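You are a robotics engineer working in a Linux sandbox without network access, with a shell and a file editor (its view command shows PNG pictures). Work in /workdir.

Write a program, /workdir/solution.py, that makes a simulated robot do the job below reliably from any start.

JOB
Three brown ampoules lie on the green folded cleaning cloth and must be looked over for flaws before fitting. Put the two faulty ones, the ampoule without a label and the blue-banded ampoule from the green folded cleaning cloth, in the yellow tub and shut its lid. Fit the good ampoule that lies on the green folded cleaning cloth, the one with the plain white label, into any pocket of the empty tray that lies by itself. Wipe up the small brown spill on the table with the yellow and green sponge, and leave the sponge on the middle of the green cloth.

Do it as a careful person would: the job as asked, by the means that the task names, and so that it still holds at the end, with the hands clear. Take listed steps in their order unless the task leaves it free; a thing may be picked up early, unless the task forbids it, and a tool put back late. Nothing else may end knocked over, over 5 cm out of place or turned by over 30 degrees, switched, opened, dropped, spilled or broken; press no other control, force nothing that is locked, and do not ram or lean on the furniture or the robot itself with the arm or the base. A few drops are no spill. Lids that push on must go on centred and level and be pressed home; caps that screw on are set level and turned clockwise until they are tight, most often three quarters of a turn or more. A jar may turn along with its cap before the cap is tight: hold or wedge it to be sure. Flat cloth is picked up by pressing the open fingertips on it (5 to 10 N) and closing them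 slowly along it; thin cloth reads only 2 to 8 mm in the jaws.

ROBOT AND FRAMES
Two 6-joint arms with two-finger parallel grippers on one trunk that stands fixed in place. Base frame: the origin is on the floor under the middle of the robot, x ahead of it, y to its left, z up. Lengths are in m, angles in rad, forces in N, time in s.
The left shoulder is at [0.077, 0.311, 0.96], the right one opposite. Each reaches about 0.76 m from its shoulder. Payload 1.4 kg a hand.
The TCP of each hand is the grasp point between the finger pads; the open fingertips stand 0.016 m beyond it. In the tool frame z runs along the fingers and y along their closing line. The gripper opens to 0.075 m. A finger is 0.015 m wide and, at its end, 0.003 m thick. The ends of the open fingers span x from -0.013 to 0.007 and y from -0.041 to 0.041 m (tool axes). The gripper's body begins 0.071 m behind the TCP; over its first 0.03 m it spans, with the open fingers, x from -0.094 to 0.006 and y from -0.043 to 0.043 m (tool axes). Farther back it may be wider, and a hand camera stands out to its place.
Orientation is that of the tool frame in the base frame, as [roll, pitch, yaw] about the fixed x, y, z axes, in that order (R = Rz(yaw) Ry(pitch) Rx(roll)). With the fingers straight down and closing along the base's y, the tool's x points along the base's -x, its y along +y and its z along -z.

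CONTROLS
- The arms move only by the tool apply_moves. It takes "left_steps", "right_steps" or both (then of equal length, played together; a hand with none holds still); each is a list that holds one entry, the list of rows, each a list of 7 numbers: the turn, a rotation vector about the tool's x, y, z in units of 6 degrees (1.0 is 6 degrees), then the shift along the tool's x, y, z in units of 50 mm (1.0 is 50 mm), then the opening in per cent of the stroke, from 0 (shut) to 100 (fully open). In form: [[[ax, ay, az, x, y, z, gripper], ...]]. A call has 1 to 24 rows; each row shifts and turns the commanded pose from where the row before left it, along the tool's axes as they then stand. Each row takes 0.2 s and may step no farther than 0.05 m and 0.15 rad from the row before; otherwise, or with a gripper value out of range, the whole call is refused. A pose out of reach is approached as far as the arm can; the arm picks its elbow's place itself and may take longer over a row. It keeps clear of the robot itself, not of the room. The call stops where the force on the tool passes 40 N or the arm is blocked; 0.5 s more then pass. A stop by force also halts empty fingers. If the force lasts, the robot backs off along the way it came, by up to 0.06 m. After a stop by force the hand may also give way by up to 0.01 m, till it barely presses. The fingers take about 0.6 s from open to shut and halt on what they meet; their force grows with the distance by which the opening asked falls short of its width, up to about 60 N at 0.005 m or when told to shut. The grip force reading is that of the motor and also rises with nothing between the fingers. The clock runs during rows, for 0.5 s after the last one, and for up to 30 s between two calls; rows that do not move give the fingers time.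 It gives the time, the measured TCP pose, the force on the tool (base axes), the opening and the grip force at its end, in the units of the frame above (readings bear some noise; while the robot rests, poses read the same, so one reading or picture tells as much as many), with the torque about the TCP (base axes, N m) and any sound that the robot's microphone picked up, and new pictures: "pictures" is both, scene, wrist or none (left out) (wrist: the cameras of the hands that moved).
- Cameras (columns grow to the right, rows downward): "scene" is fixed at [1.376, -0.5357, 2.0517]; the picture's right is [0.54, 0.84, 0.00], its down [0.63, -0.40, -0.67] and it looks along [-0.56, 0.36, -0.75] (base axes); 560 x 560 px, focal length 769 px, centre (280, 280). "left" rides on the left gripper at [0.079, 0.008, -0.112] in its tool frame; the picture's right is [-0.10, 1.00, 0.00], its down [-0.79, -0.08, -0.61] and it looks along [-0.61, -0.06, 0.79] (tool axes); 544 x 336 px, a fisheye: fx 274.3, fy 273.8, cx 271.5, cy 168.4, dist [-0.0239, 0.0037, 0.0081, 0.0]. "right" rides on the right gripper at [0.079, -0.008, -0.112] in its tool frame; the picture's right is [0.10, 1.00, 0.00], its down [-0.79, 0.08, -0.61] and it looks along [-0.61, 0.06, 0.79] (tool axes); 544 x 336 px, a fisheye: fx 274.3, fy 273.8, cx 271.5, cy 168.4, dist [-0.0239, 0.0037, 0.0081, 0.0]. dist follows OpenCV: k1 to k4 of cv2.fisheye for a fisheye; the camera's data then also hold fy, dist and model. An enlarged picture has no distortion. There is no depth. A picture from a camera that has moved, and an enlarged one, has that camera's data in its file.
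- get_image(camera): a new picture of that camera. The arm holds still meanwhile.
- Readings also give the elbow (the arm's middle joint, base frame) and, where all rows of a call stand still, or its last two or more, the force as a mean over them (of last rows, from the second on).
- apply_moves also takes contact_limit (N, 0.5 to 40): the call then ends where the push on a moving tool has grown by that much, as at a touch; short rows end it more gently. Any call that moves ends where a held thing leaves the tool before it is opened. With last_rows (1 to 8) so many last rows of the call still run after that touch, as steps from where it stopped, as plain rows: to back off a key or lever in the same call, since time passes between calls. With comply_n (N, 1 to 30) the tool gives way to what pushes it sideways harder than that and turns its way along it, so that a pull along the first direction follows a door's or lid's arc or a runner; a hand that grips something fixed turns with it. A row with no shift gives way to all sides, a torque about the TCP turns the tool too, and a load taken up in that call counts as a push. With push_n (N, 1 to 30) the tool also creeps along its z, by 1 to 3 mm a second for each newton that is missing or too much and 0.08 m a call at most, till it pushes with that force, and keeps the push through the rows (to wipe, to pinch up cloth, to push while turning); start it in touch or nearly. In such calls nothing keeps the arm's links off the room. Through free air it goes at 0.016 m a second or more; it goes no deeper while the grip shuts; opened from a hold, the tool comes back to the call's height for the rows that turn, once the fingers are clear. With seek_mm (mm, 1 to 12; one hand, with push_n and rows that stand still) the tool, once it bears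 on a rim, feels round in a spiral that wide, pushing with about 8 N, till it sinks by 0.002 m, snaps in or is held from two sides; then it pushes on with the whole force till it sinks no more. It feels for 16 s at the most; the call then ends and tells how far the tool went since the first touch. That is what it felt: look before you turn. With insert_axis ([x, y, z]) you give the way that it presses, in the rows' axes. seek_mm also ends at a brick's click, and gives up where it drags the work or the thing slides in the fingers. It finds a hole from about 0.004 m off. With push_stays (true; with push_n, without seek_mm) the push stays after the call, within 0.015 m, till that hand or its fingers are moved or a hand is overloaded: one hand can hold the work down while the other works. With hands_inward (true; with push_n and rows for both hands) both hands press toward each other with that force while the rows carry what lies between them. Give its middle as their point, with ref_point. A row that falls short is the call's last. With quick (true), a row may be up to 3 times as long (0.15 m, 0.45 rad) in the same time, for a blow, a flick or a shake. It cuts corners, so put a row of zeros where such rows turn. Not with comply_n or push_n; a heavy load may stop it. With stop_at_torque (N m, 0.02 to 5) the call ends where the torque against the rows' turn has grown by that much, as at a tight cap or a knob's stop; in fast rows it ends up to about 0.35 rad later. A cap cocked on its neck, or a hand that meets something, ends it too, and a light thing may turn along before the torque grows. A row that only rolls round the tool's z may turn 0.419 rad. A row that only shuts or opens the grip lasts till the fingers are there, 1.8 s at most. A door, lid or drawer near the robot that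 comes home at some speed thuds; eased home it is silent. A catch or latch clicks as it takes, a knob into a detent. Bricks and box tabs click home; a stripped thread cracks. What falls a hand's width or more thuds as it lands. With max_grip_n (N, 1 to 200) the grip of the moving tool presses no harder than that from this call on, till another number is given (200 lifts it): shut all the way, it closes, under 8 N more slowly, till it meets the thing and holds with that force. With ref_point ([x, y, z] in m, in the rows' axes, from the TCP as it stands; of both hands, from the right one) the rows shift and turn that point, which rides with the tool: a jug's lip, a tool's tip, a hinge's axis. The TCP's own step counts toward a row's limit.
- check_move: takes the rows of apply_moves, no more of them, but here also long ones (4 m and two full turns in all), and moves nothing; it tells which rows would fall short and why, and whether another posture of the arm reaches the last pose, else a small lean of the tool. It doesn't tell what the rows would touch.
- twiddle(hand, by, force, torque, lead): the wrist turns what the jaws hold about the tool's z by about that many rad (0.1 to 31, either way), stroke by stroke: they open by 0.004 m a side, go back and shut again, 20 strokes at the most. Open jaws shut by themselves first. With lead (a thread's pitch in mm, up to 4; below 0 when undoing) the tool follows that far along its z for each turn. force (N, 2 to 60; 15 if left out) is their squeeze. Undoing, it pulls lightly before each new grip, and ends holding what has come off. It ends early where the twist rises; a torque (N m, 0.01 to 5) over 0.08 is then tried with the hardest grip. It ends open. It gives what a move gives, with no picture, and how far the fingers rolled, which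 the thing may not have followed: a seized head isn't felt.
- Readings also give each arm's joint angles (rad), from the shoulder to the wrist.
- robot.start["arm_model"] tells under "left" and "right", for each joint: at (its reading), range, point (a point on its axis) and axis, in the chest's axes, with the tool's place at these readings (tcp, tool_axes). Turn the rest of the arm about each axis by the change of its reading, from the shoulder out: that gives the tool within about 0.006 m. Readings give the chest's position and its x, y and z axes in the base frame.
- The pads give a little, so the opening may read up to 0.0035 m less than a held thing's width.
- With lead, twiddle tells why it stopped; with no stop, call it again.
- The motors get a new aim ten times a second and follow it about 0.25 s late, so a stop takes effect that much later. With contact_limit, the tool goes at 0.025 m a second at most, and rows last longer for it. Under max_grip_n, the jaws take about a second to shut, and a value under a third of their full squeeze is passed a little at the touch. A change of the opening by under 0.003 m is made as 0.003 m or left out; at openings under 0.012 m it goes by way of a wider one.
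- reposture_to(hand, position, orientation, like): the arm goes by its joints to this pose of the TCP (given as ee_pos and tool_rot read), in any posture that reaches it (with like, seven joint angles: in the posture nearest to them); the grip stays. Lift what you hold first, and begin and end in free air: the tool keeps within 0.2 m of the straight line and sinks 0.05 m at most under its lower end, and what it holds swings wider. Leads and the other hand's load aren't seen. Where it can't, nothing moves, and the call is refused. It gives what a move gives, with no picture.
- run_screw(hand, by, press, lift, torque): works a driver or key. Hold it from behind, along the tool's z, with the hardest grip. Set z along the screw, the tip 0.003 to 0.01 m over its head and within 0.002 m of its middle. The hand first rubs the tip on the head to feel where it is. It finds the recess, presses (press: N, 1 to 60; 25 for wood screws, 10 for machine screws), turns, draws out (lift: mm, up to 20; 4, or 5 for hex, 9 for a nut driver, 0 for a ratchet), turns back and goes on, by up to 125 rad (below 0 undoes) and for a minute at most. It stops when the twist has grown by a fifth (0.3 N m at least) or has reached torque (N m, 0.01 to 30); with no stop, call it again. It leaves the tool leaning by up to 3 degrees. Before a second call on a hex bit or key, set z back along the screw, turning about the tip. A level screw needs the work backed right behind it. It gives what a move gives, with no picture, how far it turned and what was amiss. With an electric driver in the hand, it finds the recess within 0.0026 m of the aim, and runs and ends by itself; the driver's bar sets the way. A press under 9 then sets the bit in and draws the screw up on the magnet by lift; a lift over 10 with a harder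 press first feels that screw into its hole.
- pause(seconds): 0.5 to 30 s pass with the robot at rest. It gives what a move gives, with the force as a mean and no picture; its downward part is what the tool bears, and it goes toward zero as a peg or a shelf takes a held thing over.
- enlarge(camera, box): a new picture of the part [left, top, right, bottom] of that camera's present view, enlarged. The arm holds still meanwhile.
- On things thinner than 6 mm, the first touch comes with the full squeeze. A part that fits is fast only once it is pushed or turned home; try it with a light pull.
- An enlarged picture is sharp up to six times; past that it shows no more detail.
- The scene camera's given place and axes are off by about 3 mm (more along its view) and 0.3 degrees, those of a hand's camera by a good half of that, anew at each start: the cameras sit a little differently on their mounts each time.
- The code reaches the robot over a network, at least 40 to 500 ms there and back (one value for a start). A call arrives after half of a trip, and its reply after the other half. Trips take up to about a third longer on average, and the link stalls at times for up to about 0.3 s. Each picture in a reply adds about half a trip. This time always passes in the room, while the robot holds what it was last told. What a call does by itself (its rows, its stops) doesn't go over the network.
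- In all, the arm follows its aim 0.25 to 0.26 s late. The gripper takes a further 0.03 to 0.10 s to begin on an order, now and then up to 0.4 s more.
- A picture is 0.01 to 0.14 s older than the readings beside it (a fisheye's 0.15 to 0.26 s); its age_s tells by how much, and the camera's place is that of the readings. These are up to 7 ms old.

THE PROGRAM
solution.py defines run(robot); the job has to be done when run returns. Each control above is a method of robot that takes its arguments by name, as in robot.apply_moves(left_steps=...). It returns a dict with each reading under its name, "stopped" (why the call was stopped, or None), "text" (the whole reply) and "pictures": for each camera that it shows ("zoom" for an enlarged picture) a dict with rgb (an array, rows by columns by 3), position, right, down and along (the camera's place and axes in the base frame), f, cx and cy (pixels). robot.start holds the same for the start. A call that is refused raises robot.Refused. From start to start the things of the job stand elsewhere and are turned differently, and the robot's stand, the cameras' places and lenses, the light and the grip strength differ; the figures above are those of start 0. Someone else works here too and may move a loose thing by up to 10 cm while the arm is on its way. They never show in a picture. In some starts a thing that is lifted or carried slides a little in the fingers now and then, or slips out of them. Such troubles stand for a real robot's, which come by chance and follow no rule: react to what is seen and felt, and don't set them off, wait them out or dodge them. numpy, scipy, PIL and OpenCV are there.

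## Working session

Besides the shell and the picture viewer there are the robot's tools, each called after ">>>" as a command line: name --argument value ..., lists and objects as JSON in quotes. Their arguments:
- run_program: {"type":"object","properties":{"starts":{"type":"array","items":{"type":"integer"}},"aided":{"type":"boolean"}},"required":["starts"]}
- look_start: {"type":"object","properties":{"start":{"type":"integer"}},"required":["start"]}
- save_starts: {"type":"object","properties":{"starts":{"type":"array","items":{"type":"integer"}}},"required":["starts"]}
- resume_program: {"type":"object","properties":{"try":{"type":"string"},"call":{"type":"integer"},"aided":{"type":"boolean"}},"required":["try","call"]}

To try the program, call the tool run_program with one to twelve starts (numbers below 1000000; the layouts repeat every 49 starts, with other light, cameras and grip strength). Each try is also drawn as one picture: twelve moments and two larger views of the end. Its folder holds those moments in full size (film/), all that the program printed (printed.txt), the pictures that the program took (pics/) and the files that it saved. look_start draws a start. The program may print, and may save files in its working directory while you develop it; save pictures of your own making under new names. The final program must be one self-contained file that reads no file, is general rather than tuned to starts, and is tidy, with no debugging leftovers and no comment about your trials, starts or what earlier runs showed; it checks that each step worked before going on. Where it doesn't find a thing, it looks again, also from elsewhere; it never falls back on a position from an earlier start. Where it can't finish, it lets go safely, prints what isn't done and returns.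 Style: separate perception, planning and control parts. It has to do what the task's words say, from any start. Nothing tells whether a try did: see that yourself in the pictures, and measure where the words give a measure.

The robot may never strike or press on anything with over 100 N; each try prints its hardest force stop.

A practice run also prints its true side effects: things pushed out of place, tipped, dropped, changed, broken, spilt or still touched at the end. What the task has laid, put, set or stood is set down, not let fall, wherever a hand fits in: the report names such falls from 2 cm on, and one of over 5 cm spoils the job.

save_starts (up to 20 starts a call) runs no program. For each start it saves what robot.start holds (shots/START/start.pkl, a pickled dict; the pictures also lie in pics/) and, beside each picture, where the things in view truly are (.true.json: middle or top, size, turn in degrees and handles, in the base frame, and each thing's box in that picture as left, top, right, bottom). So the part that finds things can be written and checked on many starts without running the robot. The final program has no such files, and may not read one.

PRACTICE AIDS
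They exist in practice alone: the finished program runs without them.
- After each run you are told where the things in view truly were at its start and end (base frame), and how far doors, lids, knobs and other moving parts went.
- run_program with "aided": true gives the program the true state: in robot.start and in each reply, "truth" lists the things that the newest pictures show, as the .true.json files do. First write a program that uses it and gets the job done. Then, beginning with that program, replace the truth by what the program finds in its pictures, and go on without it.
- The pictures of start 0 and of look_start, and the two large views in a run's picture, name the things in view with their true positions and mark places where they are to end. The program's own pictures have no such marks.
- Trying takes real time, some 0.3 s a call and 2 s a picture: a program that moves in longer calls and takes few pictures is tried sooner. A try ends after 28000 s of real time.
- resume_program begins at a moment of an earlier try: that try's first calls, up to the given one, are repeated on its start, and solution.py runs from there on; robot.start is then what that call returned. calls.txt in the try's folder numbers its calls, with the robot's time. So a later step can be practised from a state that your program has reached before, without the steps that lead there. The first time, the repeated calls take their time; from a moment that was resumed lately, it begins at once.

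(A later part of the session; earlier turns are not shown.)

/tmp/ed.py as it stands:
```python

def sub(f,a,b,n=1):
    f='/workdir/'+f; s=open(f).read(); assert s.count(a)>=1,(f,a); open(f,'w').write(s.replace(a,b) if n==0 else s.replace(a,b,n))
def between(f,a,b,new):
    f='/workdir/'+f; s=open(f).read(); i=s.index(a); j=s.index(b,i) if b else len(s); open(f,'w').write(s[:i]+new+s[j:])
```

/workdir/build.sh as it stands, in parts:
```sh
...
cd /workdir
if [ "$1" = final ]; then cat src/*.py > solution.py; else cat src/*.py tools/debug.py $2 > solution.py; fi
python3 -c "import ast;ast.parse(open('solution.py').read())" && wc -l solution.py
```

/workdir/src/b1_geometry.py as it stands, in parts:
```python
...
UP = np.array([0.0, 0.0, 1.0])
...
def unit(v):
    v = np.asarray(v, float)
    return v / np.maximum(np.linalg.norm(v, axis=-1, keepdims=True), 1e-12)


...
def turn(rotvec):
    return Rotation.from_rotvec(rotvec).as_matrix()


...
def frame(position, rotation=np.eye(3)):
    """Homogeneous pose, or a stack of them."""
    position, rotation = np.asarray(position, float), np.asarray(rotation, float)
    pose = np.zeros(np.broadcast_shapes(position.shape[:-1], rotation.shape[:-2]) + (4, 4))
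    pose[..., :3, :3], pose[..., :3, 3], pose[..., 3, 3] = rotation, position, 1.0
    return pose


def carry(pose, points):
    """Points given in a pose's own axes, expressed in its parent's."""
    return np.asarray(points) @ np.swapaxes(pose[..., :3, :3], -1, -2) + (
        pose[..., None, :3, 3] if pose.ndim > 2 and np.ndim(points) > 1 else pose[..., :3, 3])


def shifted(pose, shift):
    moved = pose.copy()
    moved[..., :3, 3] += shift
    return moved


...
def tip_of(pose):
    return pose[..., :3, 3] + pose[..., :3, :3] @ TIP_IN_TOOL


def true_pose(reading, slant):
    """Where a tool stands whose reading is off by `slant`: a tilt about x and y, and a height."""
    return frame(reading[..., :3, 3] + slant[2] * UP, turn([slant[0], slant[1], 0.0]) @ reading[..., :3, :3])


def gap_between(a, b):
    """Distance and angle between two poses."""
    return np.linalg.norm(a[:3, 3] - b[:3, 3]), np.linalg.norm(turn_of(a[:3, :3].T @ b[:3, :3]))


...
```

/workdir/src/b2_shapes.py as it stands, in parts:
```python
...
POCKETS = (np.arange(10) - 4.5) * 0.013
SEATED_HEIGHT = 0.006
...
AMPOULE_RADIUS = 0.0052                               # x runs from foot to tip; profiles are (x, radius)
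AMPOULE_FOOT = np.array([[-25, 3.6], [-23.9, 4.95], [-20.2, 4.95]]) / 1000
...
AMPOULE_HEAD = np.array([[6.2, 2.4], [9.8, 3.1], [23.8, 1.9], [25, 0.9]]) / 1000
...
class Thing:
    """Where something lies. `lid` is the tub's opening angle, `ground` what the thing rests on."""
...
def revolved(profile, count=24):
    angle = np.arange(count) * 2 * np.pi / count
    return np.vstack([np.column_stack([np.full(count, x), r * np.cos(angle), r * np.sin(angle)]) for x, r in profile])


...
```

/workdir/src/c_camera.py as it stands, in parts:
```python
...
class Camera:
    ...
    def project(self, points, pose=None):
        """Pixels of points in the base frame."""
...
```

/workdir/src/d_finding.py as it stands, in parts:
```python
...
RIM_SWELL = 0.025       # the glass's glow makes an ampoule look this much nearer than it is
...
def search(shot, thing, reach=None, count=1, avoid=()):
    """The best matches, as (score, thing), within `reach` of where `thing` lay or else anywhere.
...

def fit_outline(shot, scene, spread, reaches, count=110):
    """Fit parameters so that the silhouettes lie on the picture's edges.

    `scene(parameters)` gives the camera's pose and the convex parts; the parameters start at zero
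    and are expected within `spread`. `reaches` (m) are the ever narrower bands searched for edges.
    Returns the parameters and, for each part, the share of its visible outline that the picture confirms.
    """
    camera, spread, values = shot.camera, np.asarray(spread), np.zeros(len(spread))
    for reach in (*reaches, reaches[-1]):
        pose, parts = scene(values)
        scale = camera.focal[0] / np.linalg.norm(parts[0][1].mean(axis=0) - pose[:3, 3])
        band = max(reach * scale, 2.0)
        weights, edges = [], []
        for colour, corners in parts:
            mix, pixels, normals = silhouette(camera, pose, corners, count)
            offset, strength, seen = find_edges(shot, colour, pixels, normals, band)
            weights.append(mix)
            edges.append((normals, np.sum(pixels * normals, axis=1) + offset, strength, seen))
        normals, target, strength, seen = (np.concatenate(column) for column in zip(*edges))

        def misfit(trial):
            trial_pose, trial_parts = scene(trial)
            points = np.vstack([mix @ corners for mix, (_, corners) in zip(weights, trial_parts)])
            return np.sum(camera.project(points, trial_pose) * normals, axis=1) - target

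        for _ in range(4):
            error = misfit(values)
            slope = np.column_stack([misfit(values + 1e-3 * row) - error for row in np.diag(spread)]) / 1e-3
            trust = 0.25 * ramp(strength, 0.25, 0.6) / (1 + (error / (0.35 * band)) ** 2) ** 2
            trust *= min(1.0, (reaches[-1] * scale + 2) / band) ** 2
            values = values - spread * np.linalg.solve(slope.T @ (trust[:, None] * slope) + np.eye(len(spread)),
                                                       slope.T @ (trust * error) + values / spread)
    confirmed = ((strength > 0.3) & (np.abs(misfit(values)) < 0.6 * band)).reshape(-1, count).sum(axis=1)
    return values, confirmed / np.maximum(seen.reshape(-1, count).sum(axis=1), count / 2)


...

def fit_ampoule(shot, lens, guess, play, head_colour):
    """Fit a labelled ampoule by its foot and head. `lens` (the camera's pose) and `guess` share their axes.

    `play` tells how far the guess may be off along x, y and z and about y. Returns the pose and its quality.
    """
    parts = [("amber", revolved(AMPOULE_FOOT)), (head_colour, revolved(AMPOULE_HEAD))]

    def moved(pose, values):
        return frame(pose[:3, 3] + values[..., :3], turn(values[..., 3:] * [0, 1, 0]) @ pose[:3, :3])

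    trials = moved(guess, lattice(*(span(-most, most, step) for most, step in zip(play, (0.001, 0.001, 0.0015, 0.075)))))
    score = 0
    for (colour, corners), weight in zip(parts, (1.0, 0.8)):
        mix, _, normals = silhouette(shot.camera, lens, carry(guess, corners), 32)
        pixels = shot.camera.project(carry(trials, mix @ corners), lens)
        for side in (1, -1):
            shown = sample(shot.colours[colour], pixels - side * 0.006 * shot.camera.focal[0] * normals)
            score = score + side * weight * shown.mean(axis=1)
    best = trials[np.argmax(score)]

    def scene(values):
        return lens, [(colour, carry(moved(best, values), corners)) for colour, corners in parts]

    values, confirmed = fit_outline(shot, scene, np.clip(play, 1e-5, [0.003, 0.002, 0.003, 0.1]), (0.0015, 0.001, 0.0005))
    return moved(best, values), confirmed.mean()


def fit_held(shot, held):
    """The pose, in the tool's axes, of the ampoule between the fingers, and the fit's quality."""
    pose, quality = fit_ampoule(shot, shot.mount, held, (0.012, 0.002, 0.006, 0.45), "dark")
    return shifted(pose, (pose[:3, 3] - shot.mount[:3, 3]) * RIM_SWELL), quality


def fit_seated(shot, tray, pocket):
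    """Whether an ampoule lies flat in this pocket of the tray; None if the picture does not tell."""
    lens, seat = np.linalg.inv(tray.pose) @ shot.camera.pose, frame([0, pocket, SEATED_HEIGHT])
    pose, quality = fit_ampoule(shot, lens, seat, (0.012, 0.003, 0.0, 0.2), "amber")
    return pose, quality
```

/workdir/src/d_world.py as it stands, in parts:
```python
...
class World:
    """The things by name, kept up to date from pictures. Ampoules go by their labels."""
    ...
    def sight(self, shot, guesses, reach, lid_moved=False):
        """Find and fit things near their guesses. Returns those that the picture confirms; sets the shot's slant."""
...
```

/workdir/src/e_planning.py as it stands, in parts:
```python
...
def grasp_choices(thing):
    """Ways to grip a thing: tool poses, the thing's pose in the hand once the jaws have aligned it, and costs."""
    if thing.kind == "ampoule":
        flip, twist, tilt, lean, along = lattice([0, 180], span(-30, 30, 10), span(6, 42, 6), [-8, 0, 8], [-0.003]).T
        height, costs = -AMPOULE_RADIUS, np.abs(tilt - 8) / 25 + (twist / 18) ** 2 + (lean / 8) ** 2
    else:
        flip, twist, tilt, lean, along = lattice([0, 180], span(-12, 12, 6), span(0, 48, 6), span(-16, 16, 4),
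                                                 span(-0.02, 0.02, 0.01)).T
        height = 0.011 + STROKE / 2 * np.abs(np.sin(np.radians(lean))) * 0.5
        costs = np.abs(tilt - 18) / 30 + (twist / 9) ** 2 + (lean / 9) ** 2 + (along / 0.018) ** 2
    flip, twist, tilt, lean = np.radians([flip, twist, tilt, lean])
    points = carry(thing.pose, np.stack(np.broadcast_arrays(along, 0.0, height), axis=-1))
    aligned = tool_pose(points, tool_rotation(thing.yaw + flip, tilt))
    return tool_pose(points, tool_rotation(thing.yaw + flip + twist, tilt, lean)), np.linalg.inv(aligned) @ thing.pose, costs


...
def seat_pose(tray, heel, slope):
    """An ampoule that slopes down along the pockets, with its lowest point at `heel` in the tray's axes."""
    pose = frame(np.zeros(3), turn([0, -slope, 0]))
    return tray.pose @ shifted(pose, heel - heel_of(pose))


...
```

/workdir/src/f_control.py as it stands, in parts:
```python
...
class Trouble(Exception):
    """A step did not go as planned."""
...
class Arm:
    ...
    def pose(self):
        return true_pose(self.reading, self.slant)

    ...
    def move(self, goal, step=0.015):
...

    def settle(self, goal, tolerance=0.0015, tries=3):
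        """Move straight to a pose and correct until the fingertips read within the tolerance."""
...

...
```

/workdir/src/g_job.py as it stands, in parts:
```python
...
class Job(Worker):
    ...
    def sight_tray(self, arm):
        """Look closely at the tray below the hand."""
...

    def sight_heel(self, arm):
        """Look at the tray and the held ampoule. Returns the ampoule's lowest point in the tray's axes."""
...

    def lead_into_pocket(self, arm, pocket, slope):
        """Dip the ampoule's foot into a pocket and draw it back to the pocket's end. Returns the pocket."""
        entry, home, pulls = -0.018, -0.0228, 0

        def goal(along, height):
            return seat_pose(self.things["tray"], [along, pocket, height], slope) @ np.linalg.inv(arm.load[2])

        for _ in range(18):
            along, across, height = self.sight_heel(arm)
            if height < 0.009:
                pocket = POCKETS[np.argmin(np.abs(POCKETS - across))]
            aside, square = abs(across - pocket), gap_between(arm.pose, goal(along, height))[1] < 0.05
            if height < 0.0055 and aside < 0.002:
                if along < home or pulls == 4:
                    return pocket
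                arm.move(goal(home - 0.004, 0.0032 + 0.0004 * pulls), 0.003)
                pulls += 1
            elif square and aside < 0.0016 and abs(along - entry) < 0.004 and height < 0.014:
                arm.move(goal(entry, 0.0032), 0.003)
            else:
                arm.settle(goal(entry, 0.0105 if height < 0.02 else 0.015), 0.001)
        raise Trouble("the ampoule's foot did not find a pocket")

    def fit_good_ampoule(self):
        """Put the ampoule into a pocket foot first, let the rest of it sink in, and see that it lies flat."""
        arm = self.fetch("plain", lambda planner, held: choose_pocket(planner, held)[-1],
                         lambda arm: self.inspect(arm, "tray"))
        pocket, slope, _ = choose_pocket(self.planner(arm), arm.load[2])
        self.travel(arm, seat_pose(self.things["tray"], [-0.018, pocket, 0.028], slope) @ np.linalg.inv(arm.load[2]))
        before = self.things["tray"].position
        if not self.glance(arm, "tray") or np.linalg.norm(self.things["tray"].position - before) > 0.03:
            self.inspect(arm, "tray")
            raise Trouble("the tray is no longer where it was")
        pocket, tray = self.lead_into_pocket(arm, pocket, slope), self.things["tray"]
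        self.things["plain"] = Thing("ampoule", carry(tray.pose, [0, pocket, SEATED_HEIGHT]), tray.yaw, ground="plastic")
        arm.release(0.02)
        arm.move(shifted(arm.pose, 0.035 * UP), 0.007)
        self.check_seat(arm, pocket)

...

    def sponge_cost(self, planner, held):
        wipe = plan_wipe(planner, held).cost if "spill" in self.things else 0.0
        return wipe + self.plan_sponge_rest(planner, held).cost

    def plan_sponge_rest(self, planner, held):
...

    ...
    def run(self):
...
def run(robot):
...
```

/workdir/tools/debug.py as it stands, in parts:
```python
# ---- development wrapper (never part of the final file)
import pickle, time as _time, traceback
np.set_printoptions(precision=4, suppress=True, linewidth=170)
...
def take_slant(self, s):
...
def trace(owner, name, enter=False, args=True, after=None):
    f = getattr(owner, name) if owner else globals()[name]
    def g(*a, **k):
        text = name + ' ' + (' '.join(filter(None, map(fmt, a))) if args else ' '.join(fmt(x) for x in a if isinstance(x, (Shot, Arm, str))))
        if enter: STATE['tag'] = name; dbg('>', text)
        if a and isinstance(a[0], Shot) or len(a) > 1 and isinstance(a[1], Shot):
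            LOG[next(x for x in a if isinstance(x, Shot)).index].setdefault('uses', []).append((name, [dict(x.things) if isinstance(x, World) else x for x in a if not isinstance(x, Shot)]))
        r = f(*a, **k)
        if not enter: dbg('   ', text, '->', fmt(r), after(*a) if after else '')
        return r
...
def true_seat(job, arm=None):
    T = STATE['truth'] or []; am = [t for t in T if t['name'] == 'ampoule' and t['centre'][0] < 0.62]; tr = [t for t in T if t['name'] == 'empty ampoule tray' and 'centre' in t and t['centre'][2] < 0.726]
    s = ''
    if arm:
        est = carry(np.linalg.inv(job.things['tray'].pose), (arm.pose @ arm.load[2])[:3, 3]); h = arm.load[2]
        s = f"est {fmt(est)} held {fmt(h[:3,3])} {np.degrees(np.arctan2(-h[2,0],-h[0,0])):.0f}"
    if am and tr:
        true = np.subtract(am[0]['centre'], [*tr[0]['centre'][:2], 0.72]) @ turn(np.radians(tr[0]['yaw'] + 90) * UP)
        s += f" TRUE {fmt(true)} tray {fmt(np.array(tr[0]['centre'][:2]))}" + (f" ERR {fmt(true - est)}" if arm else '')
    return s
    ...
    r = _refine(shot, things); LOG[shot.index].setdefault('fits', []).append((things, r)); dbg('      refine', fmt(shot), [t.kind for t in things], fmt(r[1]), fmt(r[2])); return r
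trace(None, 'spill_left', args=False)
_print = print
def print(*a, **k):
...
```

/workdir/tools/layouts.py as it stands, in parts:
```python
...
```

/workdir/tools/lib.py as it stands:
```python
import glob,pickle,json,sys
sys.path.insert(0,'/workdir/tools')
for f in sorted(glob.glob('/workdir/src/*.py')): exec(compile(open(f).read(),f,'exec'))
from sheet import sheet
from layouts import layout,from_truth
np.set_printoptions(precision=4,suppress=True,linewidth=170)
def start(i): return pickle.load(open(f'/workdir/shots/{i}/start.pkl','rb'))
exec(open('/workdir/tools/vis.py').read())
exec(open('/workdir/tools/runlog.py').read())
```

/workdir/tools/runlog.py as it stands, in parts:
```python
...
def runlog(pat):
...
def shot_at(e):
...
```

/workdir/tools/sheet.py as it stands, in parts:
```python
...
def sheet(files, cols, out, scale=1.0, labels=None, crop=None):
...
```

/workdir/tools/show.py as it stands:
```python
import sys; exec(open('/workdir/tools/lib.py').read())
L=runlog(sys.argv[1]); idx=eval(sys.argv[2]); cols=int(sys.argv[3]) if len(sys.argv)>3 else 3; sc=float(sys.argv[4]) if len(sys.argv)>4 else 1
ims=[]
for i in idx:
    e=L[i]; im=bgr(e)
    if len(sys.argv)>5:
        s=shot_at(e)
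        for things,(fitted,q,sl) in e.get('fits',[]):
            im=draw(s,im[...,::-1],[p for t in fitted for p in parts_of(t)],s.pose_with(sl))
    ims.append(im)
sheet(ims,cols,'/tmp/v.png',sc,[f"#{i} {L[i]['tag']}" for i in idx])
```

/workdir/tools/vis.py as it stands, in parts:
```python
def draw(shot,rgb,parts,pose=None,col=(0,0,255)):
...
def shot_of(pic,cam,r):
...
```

```bash
cd /workdir && for s in 88 62 49 72; do echo == $s; grep -E "sight_heel|SEAT|spill_left|lower R|grip R 0 |!" runs/018_start$s/debug.txt | sed 's/sight_heel L -> //; s/  */ /g' | cut -c1-190 | head -19; done; grep -A12 "> wipe" runs/018_start49/debug.txt | cut -c1-200 | head -24
```

```text
== 88
[ 32] [-18.4, 4.6, 24.9] est [3.2, 4.5, 36.3] held [-2.6, 0.3, 12.9] -6 TRUE [2.0, 4.0, 36.0] tray [340.0, -30.0] ERR [-1.2, -0.5, -0.3]
[ 38] [-15.9, 6.3, 14.3] est [5.2, 6.3, 26.5] held [-2.5, 0.2, 12.7] -6 TRUE [5.0, 6.0, 26.0] tray [340.0, -30.0] ERR [-0.2, -0.3, -0.5]
[ 44] [-19.0, 8.1, 9.7] est [2.2, 8.1, 21.7] held [-2.4, 0.0, 12.4] -6 TRUE [2.0, 8.0, 21.0] tray [340.0, -30.0] ERR [-0.2, -0.1, -0.7]
[ 48] [-18.6, 6.9, 3.0] est [2.5, 6.9, 15.2] held [-2.6, 0.2, 12.7] -6 TRUE [2.0, 7.0, 15.0] tray [340.0, -29.0] ERR [-0.5, 0.1, -0.2]
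[ 52] [-19.5, 6.8, 2.9] est [1.7, 6.9, 15.0] held [-2.4, 0.3, 12.6] -6 TRUE [2.0, 7.0, 14.0] tray [332.0, -30.0] ERR [0.3, 0.1, -1.0]
[ 56] [-20.0, 6.6, 2.8] est [1.1, 6.1, 15.0] held [-2.6, 0.5, 12.7] -6 TRUE [1.1, 6.0, 15.0] tray [325.0, -29.0] ERR [0.0, -0.1, -0.0]
[ 60] [-20.4, 6.5, 2.9] est [0.8, 6.1, 15.1] held [-2.3, 0.2, 12.6] -6 TRUE [0.2, 6.0, 15.0] tray [323.0, -29.0] ERR [-0.6, -0.1, -0.1]
[ 64] [-20.7, 6.8, 2.8] est [0.5, 6.3, 15.0] held [-2.4, 0.5, 12.8] -6 TRUE [-0.9, 6.0, 15.0] tray [323.0, -28.0] ERR [-1.4, -0.3, 0.0]
[ 69] SEAT [1.5, 0.2, 6.0] -3.7449690070739345 0.5454545454545454 TRUE [-1.9, 6.0, 6.0] tray [323.0, -28.0]
[ 84] grip R 0 15 -> None 0.0326
[ 96] lower R tip[339, -198, 744] t12 0.036 -> True tip[341, -198, 726] t12 F[-0.6, 0.0, 11.5]
[103] spill_left #27 -> (0, [339.5, -197.7, 720.0], True) 
[117] lower R tip[335, -165, 742] t12 0.033 -> True tip[335, -163, 727] t12 F[-1.1, 0.0, 10.3]
[131] grip R 0 15 -> None 0.0343
[144] lower R tip[335, -270, 741] t18 0.033 -> True tip[336, -271, 722] t18 F[-4.4, 0.5, 15.3]
[158] grip R 0 15 -> None 0.0352
[170] lower R tip[410, -195, 741] t18 0.033 -> True tip[411, -194, 726] t18 F[-4.5, -1.6, 8.8]
[184] grip R 0 15 -> None 0.0348
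[196] lower R tip[335, -285, 741] t18 0.033 -> True tip[337, -284, 724] t18 F[-2.7, 0.1, 13.3]
== 62
[ 29] [-18.4, 12.1, 27.0] est [2.9, 11.8, 39.1] held [-3.4, 1.8, 13.2] -9 TRUE [3.0, 12.0, 38.0] tray [340.0, -30.0] ERR [0.1, 0.2, -1.1]
[ 35] [-18.3, 5.2, 15.3] est [2.0, 5.2, 28.9] held [-3.7, 1.6, 13.1] -9 TRUE [2.0, 5.0, 28.0] tray [340.0, -30.0] ERR [0.0, -0.2, -0.9]
[ 41] [-19.2, 8.9, 7.6] est [1.1, 8.8, 21.2] held [-3.7, 1.9, 13.4] -8 TRUE [1.0, 9.0, 21.0] tray [340.0, -30.0] ERR [-0.1, 0.2, -0.2]
[ 46] [-17.9, 6.2, 12.1] est [2.4, 6.3, 25.7] held [-3.5, 1.9, 13.1] -9 TRUE [3.0, 6.0, 25.0] tray [340.0, -30.0] ERR [0.6, -0.3, -0.7]
[ 50] [-18.8, 6.7, 3.2] est [1.5, 6.8, 16.8] held [-3.6, 1.8, 13.1] -8 TRUE [1.0, 6.0, 16.0] tray [340.0, -28.0] ERR [-0.5, -0.8, -0.8]
[ 54] [-18.6, 6.6, 3.0] est [1.5, 6.8, 16.9] held [-3.8, 1.6, 13.4] -8 TRUE [1.0, 7.0, 16.0] tray [335.0, -28.0] ERR [-0.5, 0.2, -0.9]
[ 58] [-19.1, 6.9, 3.2] est [1.2, 7.3, 16.8] held [-3.7, 1.9, 13.2] -9 TRUE [0.9, 7.0, 16.0] tray [326.0, -26.0] ERR [-0.3, -0.2, -0.8]
[ 62] [-19.6, 6.5, 3.3] est [0.6, 7.2, 17.0] held [-3.6, 1.8, 13.2] -9 TRUE [0.6, 7.0, 16.0] tray [320.0, -26.0] ERR [0.0, -0.2, -1.0]
[ 66] [-19.6, 6.5, 3.3] est [0.6, 7.2, 17.0] held [-3.6, 1.8, 13.2] -9 TRUE [0.6, 7.0, 16.0] tray [320.0, -26.0] ERR [0.0, -0.1, -1.0]
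[ 71] SEAT [1.5, 0.3, 6.0] -0.1254606740836368 0.5272727272727273 TRUE [-0.4, 7.0, 6.0] tray [319.0, -26.0]
[ 87] grip R 0 15 -> None 0.0355
[100] lower R tip[335, -188, 743] t30 0.036 -> True tip[338, -187, 722] t31 F[-6.6, -1.3, 17.3]
[107] spill_left #29 -> (0, [334.8, -187.9, 720.0], True) 
[116] lower R tip[381, 176, 768] t40 0.033 -> True tip[384, 181, 761] t41 F[-0.6, 2.1, 3.1]
== 49
[ 46] [-19.5, -4.8, 30.8] est [0.0, -4.8, 45.4] held [-1.3, 1.6, 8.8] -2 TRUE [0.0, -5.0, 44.0] tray [440.0, -30.0] ERR [-0.0, -0.2, -1.4]
[ 52] [-18.4, -7.9, 14.5] est [1.8, -7.8, 28.1] held [-1.5, 1.5, 8.5] -1 TRUE [2.0, -8.0, 26.0] tray [440.0, -30.0] ERR [0.2, -0.2, -2.1]
[ 56] [-18.7, -7.8, 11.1] est [1.6, -7.9, 24.6] held [-1.9, 1.3, 9.3] -2 TRUE [2.0, -8.0, 23.0] tray [440.0, -30.0] ERR [0.4, -0.1, -1.6]
[ 60] [-17.6, -6.5, 2.4] est [3.5, -6.6, 14.7] held [-2.6, 1.6, 13.2] -6 TRUE [1.0, -7.0, 17.0] tray [441.0, -30.0] ERR [-2.5, -0.4, 2.3]
[ 64] [-22.9, -6.3, 3.1] est [-2.8, -6.2, 16.9] held [-1.9, 1.6, 10.8] -5 TRUE [-3.0, -6.0, 17.0] tray [437.0, -27.0] ERR [-0.2, 0.2, 0.1]
[ 69] SEAT [0.7, 0.2, 6.0] -1.2071306422813906 0.5227272727272727 TRUE [-1.0, -7.0, 6.0] tray [437.0, -27.0]
== 72
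[ 28] [-18.6, 6.8, 29.0] est [2.3, 6.6, 41.6] held [-4.0, -0.2, 13.9] -8 TRUE [1.0, 7.0, 41.0] tray [340.0, -30.0] ERR [-1.3, 0.4, -0.6]
[ 34] [-18.6, 6.3, 15.3] est [1.7, 6.3, 28.9] held [-3.7, -0.3, 13.8] -8 TRUE [1.0, 6.0, 29.0] tray [340.0, -30.0] ERR [-0.7, -0.3, 0.1]
[ 40] [-17.4, 4.2, 12.2] est [2.9, 4.2, 25.8] held [-3.8, -0.4, 13.5] -8 TRUE [2.0, 4.0, 25.0] tray [340.0, -30.0] ERR [-0.9, -0.2, -0.8]
[ 45] [-18.7, 6.6, 10.9] est [1.7, 6.6, 24.4] held [-3.9, -0.4, 13.1] -8 TRUE [2.0, 7.0, 24.0] tray [340.0, -30.0] ERR [0.3, 0.4, -0.4]
[ 49] [-18.3, 6.6, 2.9] est [2.0, 6.7, 16.5] held [-3.7, -0.3, 13.6] -8 TRUE [2.0, 7.0, 16.0] tray [340.0, -29.0] ERR [-0.0, 0.3, -0.5]
[ 53] [-18.9, 6.5, 3.1] est [1.4, 6.5, 16.7] held [-3.5, -0.5, 13.3] -8 TRUE [1.0, 7.0, 16.0] tray [335.0, -28.0] ERR [-0.4, 0.5, -0.7]
[ 57] [-18.8, 6.4, 2.8] est [1.5, 5.9, 16.4] held [-3.7, -0.3, 13.8] -8 TRUE [0.2, 6.0, 16.0] tray [327.0, -28.0] ERR [-1.3, 0.1, -0.4]
[ 61] [-24.2, 6.8, 4.2] est [-3.7, 6.7, 17.4] held [-2.9, -0.2, 12.3] -9 TRUE [-2.8, 6.1, 16.0] tray [322.0, -25.0] ERR [0.9, -0.6, -1.4]
[ 66] SEAT [3.1, 0.4, 6.0] -3.170831312700324 0.5318181818181819 TRUE [0.2, 6.0, 6.0] tray [322.0, -25.0]
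[ 83] grip R 0 15 -> None 0.0315
[ 95] lower R tip[340, -199, 743] t18 0.036 -> True tip[340, -199, 723] t18 F[-5.3, -2.3, 11.4]
[102] spill_left #27 -> (0, [340.3, -199.0, 720.0], True) 
[110] lower R tip[392, 161, 768] t28 0.033 -> True tip[394, 163, 763] t29 F[3.4, 3.9, 3.1]
[ 69] > wipe 
[ 69] > inspect R sponge
[ 70]     go L tip[260, 470, 990] t0 -> None [-1.6, -2.1, 0.7]
[ 71]     go R tip[468, -222, 839] t25 -> None [-2.6, 0.4, -2.5]
[ 73]       refine #23 ['sponge', 'tray', 'tub'] (0.991, 0.782, 0.379) [0.0, 12.4, -3.8]
[ 73]     sight #23 -> {sponge[573, -188, 720] y-60, tray[437, -23, 720] y0} 
[ 73] > inspect R spill
[ 74]     go R tip[409, -213, 815] t7 -> None [1.3, -0.6, -0.5]
[ 76]       refine #24 ['sponge', 'tray'] (0.98, 0.907) [-3.6, 5.3, -2.8]
[ 76]     sight #24 -> {spill[438, -198, 720] y0, sponge[572, -188, 720] y-61, tray[436, -23, 720] y0} 
[ 76] > pick R sponge
[ 77]     grip R 0.075 -> None 0.0749
[ 78]     go R tip[582, -205, 790] t43 -> None [-0.1, 1.9, 3.2]
--
[ 80] > wipe 
[ 80] > inspect R sponge
[ 81]     go R tip[475, -209, 850] t19 -> None [-2.2, 0.1, -3.1]
[ 83]       refine #26 ['sponge', 'tray', 'tub'] (1, 0.855, 0.468) [-4.3, 11.7, -2.8]
[ 83]     sight #26 -> {sponge[574, -188, 720] y-60, tray[436, -23, 720] y1} 
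[ 83] > inspect R spill
[ 84]     go R tip[407, -211, 815] t7 -> None [-2.9, 0.4, -2.9]
[ 86]       refine #27 ['sponge', 'tray'] (0.989, 0.786) [-6.7, 6.2, -2.6]
[ 86]     sight #27 -> {spill[435, -195, 720] y0, sponge[573, -187, 720] y-60, tray[436, -22, 720] y0} 
[ 86] > pick R sponge
```

```bash
cd /workdir && cat > /tmp/a.py <<'E'
exec(open('/workdir/tools/lib.py').read())
ims=[];lab=[]
parts=lambda p:[("amber",carry(p,revolved(AMPOULE_FOOT))),("dark",carry(p,revolved(AMPOULE_HEAD)))]
L=runlog('018_start49'); Z=[i for i,e in enumerate(L) if e['wrist'] is not None and not len(e['hiding'])]
held=frame([-0.0023,0.0012,0.0114],turn([0,np.radians(-6),0])@np.diag([-1.,1,-1]))
for i in (Z[1],Z[3]):
    s=shot_at(L[i]); p,q=fit_ampoule(s,s.mount,held,(0.012,0.002,0.006,0.45),'dark'); print(p[:3,3],q)
    ims.append(draw(s,L[i]['pic']['rgb'],parts(p),s.mount)[:,100:-100]); lab.append(i)
for r in (49,88,72,62):
    L=runlog(f'018_start{r}'); I=[i for i,e in enumerate(L) if e['tag']=='check_seat'][:2]
    w=L[I[0]]; tray=w['fits'][-1][1][0][0]; s=shot_at(L[I[1]]); pocket=-0.0065 if r==49 else 0.0065
    p,q=fit_seated(s,tray,pocket); 
    ims.append(draw(s,L[I[1]]['pic']['rgb'],parts(tray.pose@p))[:,100:-100]); lab.append(r)
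sheet(ims,3,'/tmp/v.png',1,lab)
E
python3 /tmp/a.py
```

```text
[0.0002 0.0016 0.0065] 0.65
[-0.0009  0.0017  0.0108] 0.75
```

View /tmp/v.png

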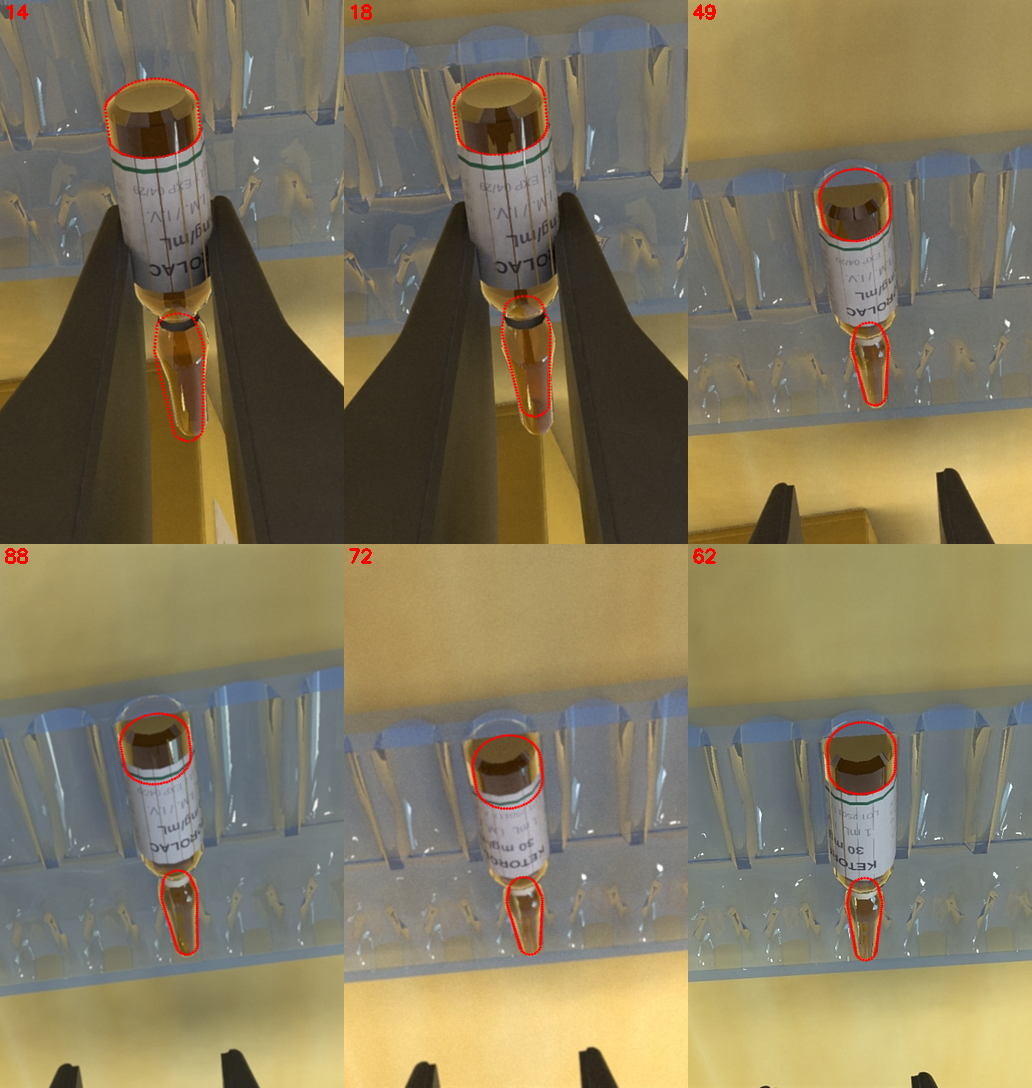

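```bash
cd /workdir && python3 - <<'E'
exec(open('/tmp/ed.py').read())
sub('src/d_finding.py','def fit_ampoule(shot, lens, guess, play, head_colour):','def fit_ampoule(shot, lens, guess, play, parts):')
sub('src/d_finding.py','''"""Fit a labelled ampoule by its foot and head. `lens` (the camera's pose) and `guess` share their axes.''','''"""Fit a labelled ampoule by two parts, foot and head. `lens` (the camera's pose) and `guess` share their axes.''')
sub('src/d_finding.py','''    parts = [("amber", revolved(AMPOULE_FOOT)), (head_colour, revolved(AMPOULE_HEAD))]

''','')
between('src/d_finding.py','def fit_held',None,'''def fit_held(shot, held):
    """The pose, in the tool's axes, of the ampoule between the fingers, and the fit's quality."""
    parts = [("amber", revolved(AMPOULE_FOOT)), ("dark", revolved(AMPOULE_HEAD))]
    pose, quality = fit_ampoule(shot, shot.mount, held, (0.012, 0.002, 0.006, 0.45), parts)
    ray, former = pose[:3, 3] - shot.mount[:3, 3], held[:3, 3] - shot.mount[:3, 3]
    depth = (np.linalg.norm(ray) * (1 + RIM_SWELL) + former @ unit(ray)) / 2       # one picture tells depth poorly
    return frame(shot.mount[:3, 3] + depth * unit(ray), pose[:3, :3]), quality


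def fit_seated(shot, tray, pocket):
    """Whether an ampoule lies flat in this pocket of the tray; None if the picture does not tell."""
    foot = revolved(AMPOULE_FOOT)
    parts = [("amber", foot[foot[:, 2] > -0.0015]), ("amber", revolved(AMPOULE_HEAD))]      # the tray hides the underside
    lens, seat = np.linalg.inv(tray.pose) @ shot.camera.pose, frame([0, pocket, SEATED_HEIGHT])
    pose, quality = fit_ampoule(shot, lens, seat, (0.015, 0.004, 0.0, 0.25), parts)
    return pose, quality
''')
sub('src/e_planning.py','height, costs = -AMPOULE_RADIUS,','height, costs = -0.0037,')
E
cat > /tmp/a.py <<'E'
exec(open('/workdir/tools/lib.py').read())
ims=[];lab=[]
foot=revolved(AMPOULE_FOOT)
parts=lambda p:[("amber",carry(p,foot[foot[:,2]>-0.0015])),("dark",carry(p,revolved(AMPOULE_HEAD)))]
def rep(tag,s,rgb,tray,true,tilt=0):
    pocket=POCKETS[np.argmin(abs(POCKETS-true[1]))]
    p,q=fit_seated(s,tray,pocket)
    print(tag,((p[:3,3]-[0,pocket,0])*1000).round(1)[:2],'pitch %.1f q %.2f'%(np.degrees(np.arcsin(p[2,0])),q),'TRUE',((true-[0,pocket,0])*1000).round(1),tilt)
    ims.append(draw(s,rgb,parts(tray.pose@p))[:,130:-130]); lab.append(tag)
def truth(T,near=None):
    tr=[t for t in T if t['name']=='empty ampoule tray' and 'centre' in t and t['centre'][2]<0.726][0]
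    R=turn(np.radians(tr['yaw']+90)*UP)
    A=[np.subtract(t['centre'],[*tr['centre'][:2],0.72])@R for t in T if 'ampoule' in t['name'] and 'tray' not in t['name'] and 'centre' in t]
    return [a for a in A if abs(a[0])<0.03 and abs(a[1])<0.07],tr
for r in (49,88,72,62):
    L=runlog(f'018_start{r}'); I=[i for i,e in enumerate(L) if e['tag']=='check_seat'][:2]
    w=L[I[0]]; tray=w['fits'][-1][1][0][0]; rep(r,shot_at(L[I[1]]),L[I[1]]['pic']['rgb'],tray,truth(L[I[1]]['truth'])[0][0])
for r in (13,23,39):
    L=pickle.load(open(f'runs/013_start{r}/log.pkl','rb'))
    for k in (7,17,27):
        w,z=L[k],L[k+1]; A,tr=truth(w['truth']); s=shot_of(w['pic'],'left',w['read']); W=World()
        f=W.sight(s,{'tray':Thing('tray',np.array([*tr['centre'][:2],0.72]))},0.04)
        if not f: print('no tray'); continue
        sz=shot_of(z['pic'],'left',z['read']); sz.take_slant(s.slant)
        c=carry(np.linalg.inv(f['tray'].pose),tip_of(true_pose(s.wrist,s.slant)))
        rep(f'{r}.{k}',sz,z['pic']['rgb'],f['tray'],min(A,key=lambda a:abs(a[1]-c[1])))
sheet(ims,7,'/tmp/v.png',0.7,lab)
E
python3 /tmp/a.py
```

```text
49 [0.8 0.2] pitch -1.5 q 0.63 TRUE [-1.  -0.5  6. ] 0
88 [0.6 0.3] pitch -1.3 q 0.70 TRUE [-1.9 -0.5  6. ] 0
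72 [0.4 0.1] pitch -2.8 q 0.48 TRUE [ 0.2 -0.5  6. ] 0
62 [1.4 0.3] pitch -0.0 q 0.64 TRUE [-0.4  0.5  6. ] 0
13.7 [-2.8 -0.1] pitch -8.6 q 0.36 TRUE [-2.   0.5  8. ] 0
13.17 [1.7 0.3] pitch 0.5 q 0.57 TRUE [0.  0.5 6. ] 0
13.27 [-4.7  0.9] pitch -14.7 q 0.40 TRUE [-1.   0.5  8. ] 0
23.7 [-2.7  0.5] pitch -9.2 q 0.34 TRUE [-3.   0.5  8. ] 0
23.17 [ 7.1 -0.3] pitch 5.8 q 0.40 TRUE [5.  0.5 8. ] 0
23.27 [ 1.9 -0. ] pitch 0.3 q 0.65 TRUE [1.  0.5 6. ] 0
39.7 [-1.7 -1.1] pitch -10.8 q 0.36 TRUE [-1.  -0.5  8. ] 0
39.17 [4.2 0.7] pitch 6.1 q 0.54 TRUE [2.  0.5 8. ] 0
39.27 [5.2 0.7] pitch 3.4 q 0.45 TRUE [4.  0.5 8. ] 0
```

View /tmp/v.png

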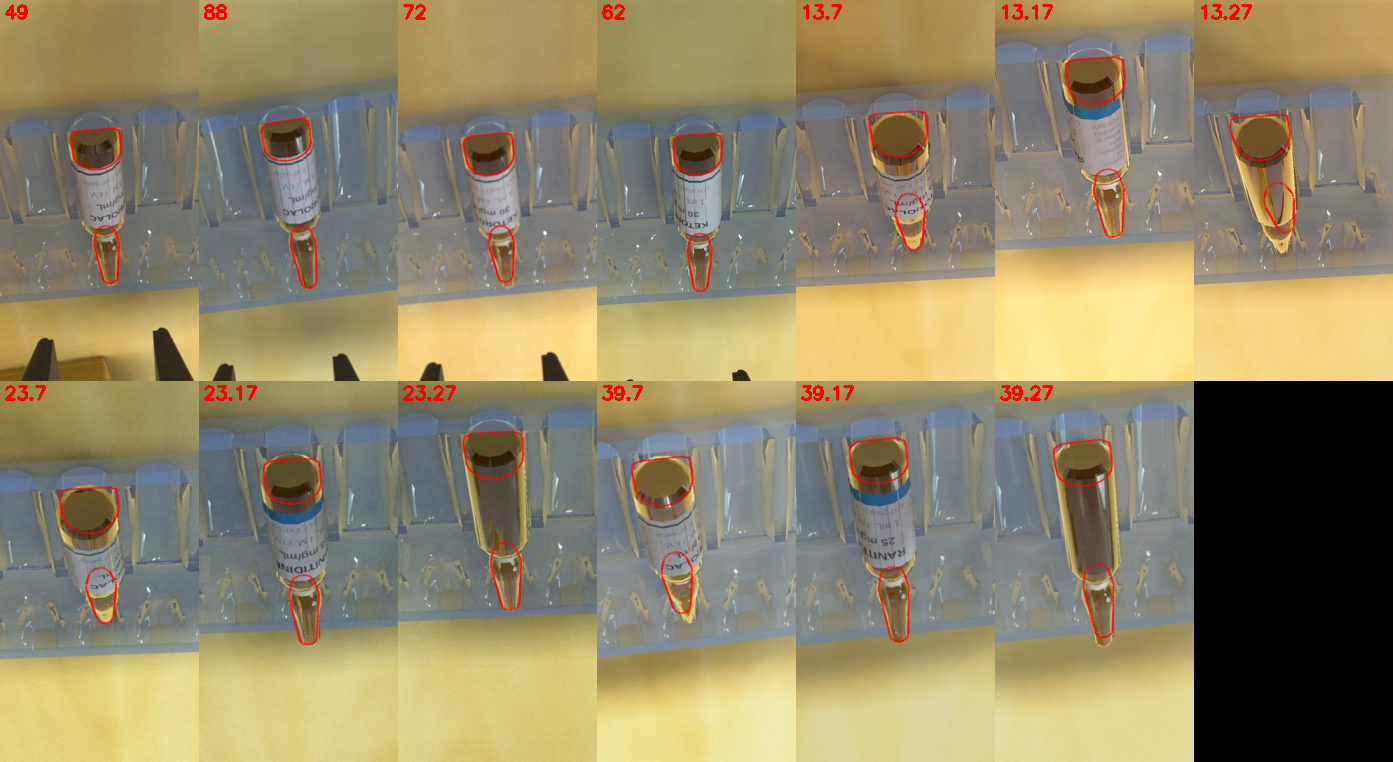

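```bash
cd /workdir && python3 - <<'E'
exec(open('/tmp/ed.py').read())
sub('src/d_finding.py','''    """Whether an ampoule lies flat in this pocket of the tray; None if the picture does not tell."""''','''    """Whether the picture shows an ampoule that lies flat in this pocket of the tray."""''')
sub('src/d_finding.py','def fit_seated(','def lies_seated(')
sub('src/d_finding.py','''    pose, quality = fit_ampoule(shot, lens, seat, (0.015, 0.004, 0.0, 0.25), parts)
    return pose, quality
''','''    pose, quality = fit_ampoule(shot, lens, seat, (0.015, 0.004, 0.0, 0.25), parts)
    along, across, slope = pose[0, 3], pose[1, 3] - pocket, np.degrees(pose[2, 0])
    return quality > 0.35 and -0.002 < along < 0.0033 and abs(across) < 0.002 and -5.5 < slope < 2.7
''')
between('src/g_job.py','    def lead_into_pocket','    def fit_good_ampoule','''    def lead_into_pocket(self, arm, pocket, slope):
        """Line the ampoule's foot up by eye and dip it into a pocket, close to its end. Returns the pocket."""
        entry = -0.0213

        def goal(height):
            return seat_pose(self.things["tray"], [entry, pocket, height], slope) @ np.linalg.inv(arm.load[2])

        for look in range(20):
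            along, across, height = self.sight_heel(arm)
            if height < 0.009:
                pocket = POCKETS[np.argmin(np.abs(POCKETS - across))]
            ahead, aside, slack = along - entry, abs(across - pocket), 1 + 0.03 * look
            if height < 0.0052 and aside < 0.002 and ahead < 0.0018 * slack:
                return pocket
            square = gap_between(arm.pose, goal(height))[1] < 0.05
            if square and aside < 0.0016 * slack and abs(ahead) < 0.0018 * slack and height < 0.014:
                arm.move(goal(0.003), 0.003)
                continue
            if height < 0.007:
                arm.move(shifted(arm.pose, 0.007 * UP), 0.004)
            arm.settle(goal(0.011 if height < 0.02 else 0.013), 0.001)
        raise Trouble("the ampoule's foot did not find a pocket")

''')
sub('src/g_job.py','[-0.018, pocket, 0.028]','[-0.021, pocket, 0.028]')
between('src/g_job.py','        arm.move(shifted(arm.pose, 0.035 * UP), 0.007)\n        self.check_seat','    def sponge_cost','''        for rise in (0.035, 0.025):
            arm.move(shifted(arm.pose, rise * UP), 0.007)
            self.sight_tray(arm)
            tray = self.things["tray"]
            if lies_seated(arm.look(carry(tray.pose, [0, pocket, SEATED_HEIGHT]), 0.04), tray, pocket):
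                return
        raise Trouble("the ampoule does not lie flat in its pocket")

''')
sub('src/g_job.py','return wipe + self.plan_sponge_rest(planner, held).cost','return wipe + min(self.plan_sponge_rest(planner, held).cost, 15.0)')
sub('tools/debug.py',"trace(None, 'spill_left', args=False)","trace(None, 'spill_left', args=False); trace(None, 'lies_seated', args=False, after=lambda *a: true_seat(None)); trace(None, 'fit_ampoule', args=False) if 0 else None")
sub('tools/debug.py',"""    def g(*a, **k):""","""    @functools.wraps(f)
    def g(*a, **k):""")
sub('tools/debug.py',"import pickle,","import functools, pickle,")
E
grep -n "#25\|#28" runs/018_start49/debug.txt | cut -c1-200; python3 tools/show.py 018_start49 "[24,25]" 2 1 1; python3 - <<'E'
import cv2,numpy as np
a=cv2.imread('/tmp/v.png')
import subprocess
subprocess.run('cd /workdir; python3 tools/show.py 016 "[13,16]" 2 1 1',shell=True); b=cv2.imread('/tmp/v.png'); cv2.imwrite('/tmp/v.png',np.vstack([a,b]))
E
grep "#13\|#16" runs/016_start39/debug.txt | cut -c1-200
```

```text
86:[ 80]       refine #25 ['tub'] (0.459) [-35.4, 18.7, -4.2]
87:[ 80]     sight #25 -> {spill[444, -201, 720] y0} 
102:[ 90]       refine #28 ['tub'] (0.218) [29.5, 33.4, -0.0]
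103:[ 90]     sight #28 -> {spill[444, -204, 720] y0} 
[ 83]       refine #13 ['tub'] (0.423) [5.9, 5.6, -1.9]
[ 83]     sight #13 -> {} 
[ 95]       refine #16 ['tub'] (0.576) [4.0, 68.7, -0.8]
[ 95]     sight #16 -> {} 
```

View /tmp/v.png

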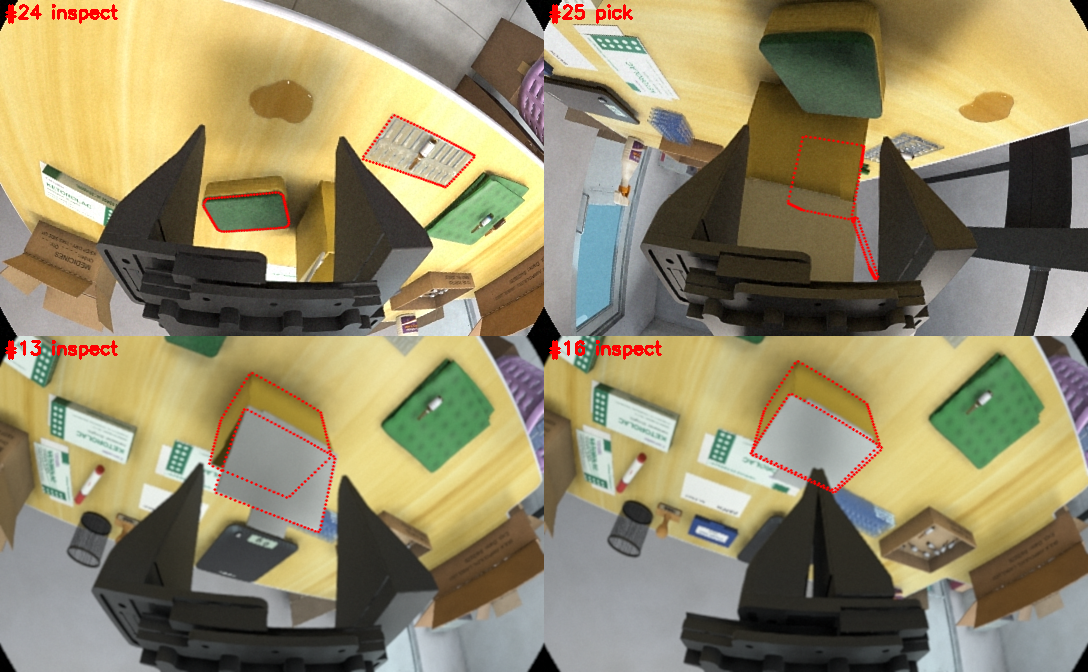

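```bash
cd /workdir && python3 - <<'E'
exec(open('/tmp/ed.py').read())
sub('src/d_finding.py','''    confirmed = ((strength > 0.3) & (np.abs(misfit(values)) < 0.6 * band)).reshape(-1, count).sum(axis=1)
    return values, confirmed / np.maximum(seen.reshape(-1, count).sum(axis=1), count / 2)
''','''    confirmed = (strength > 0.3) & (np.abs(misfit(values)) < 0.6 * band)
    seen &= confirmed | ~overlapped(np.array(outlines), normals.reshape(-1, count, 2))
    confirmed, seen = (flags.reshape(-1, count).sum(axis=1) for flags in (confirmed, seen))
    return values, confirmed / np.maximum(seen, 0.4 * count)
''')
sub('src/d_finding.py','''        weights, edges = [], []''','''        weights, outlines, edges = [], [], []''')
sub('src/d_finding.py','''            weights.append(mix)
''','''            weights.append(mix)
            outlines.append(pixels)
''')
sub('src/d_finding.py','''def fit_outline(''','''def overlapped(outlines, normals):
    """For all samples on convex outlines: whether they lie within another outline, which may hide them."""
    beyond = np.einsum("nk,pmk->npm", outlines.reshape(-1, 2), normals) - np.sum(outlines * normals, axis=-1)
    within = beyond.max(axis=-1) < 1.5
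    within[np.arange(len(within)), np.repeat(np.arange(len(outlines)), outlines.shape[1])] = False
    return within.any(axis=1)


def fit_outline(''')
E
cat > /tmp/a.py <<'E'
exec(open('/workdir/tools/lib.py').read())
L=runlog('018_start49'); s=shot_at(L[25]); g=L[25]['uses'][0][1][1]
print({k:(v.position,v.yaw) for k,v in g.items()})
print(search(s,g['sponge'],0.12)); print(s.tones[70,280],s.colours['green'][70,280],s.tones[20,280],s.tones[60,400], s.camera.project(g['sponge'].position), s.camera.project(g['sponge'].position+0.032*UP))
L=runlog('016')
for i in (13,16):
    s=shot_at(L[i]); print(World().sight(s,L[i]['uses'][0][1][1],0.12,True).get('tub'))
E
python3 /tmp/a.py
```

```text
{'sponge': (array([ 0.5724, -0.1877,  0.72  ]), np.float64(-1.0571616113250588)), 'tray': (array([ 0.4357, -0.0228,  0.72  ]), np.float64(0.004963939207323076)), 'spill': (array([ 0.4375, -0.1982,  0.72  ]), np.float64(0.0)), 'tub': (array([ 0.5747, -0.0675,  0.72  ]), np.float64(-1.4412639809405767))}
[(np.float64(0.6180389523506165), Thing(kind='sponge', position=array([ 0.5814, -0.1997,  0.72  ]), yaw=np.float64(-1.0571616113250588), lid=np.float64(2.0943951023931953), ground='table'))]
[-0.2442 -0.3083 -0.9126] 0.62099695 [ 0.2271 -0.9638 -0.8951] [ 0.1781 -0.6373 -0.2026] [299.8466  52.1106] [291.0589  90.2712]
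Thing(kind='tub', position=array([ 0.5598, -0.0429,  0.72  ]), yaw=np.float64(-3.153693598837149), lid=np.float64(1.0909193223764664), ground='table')
None
```

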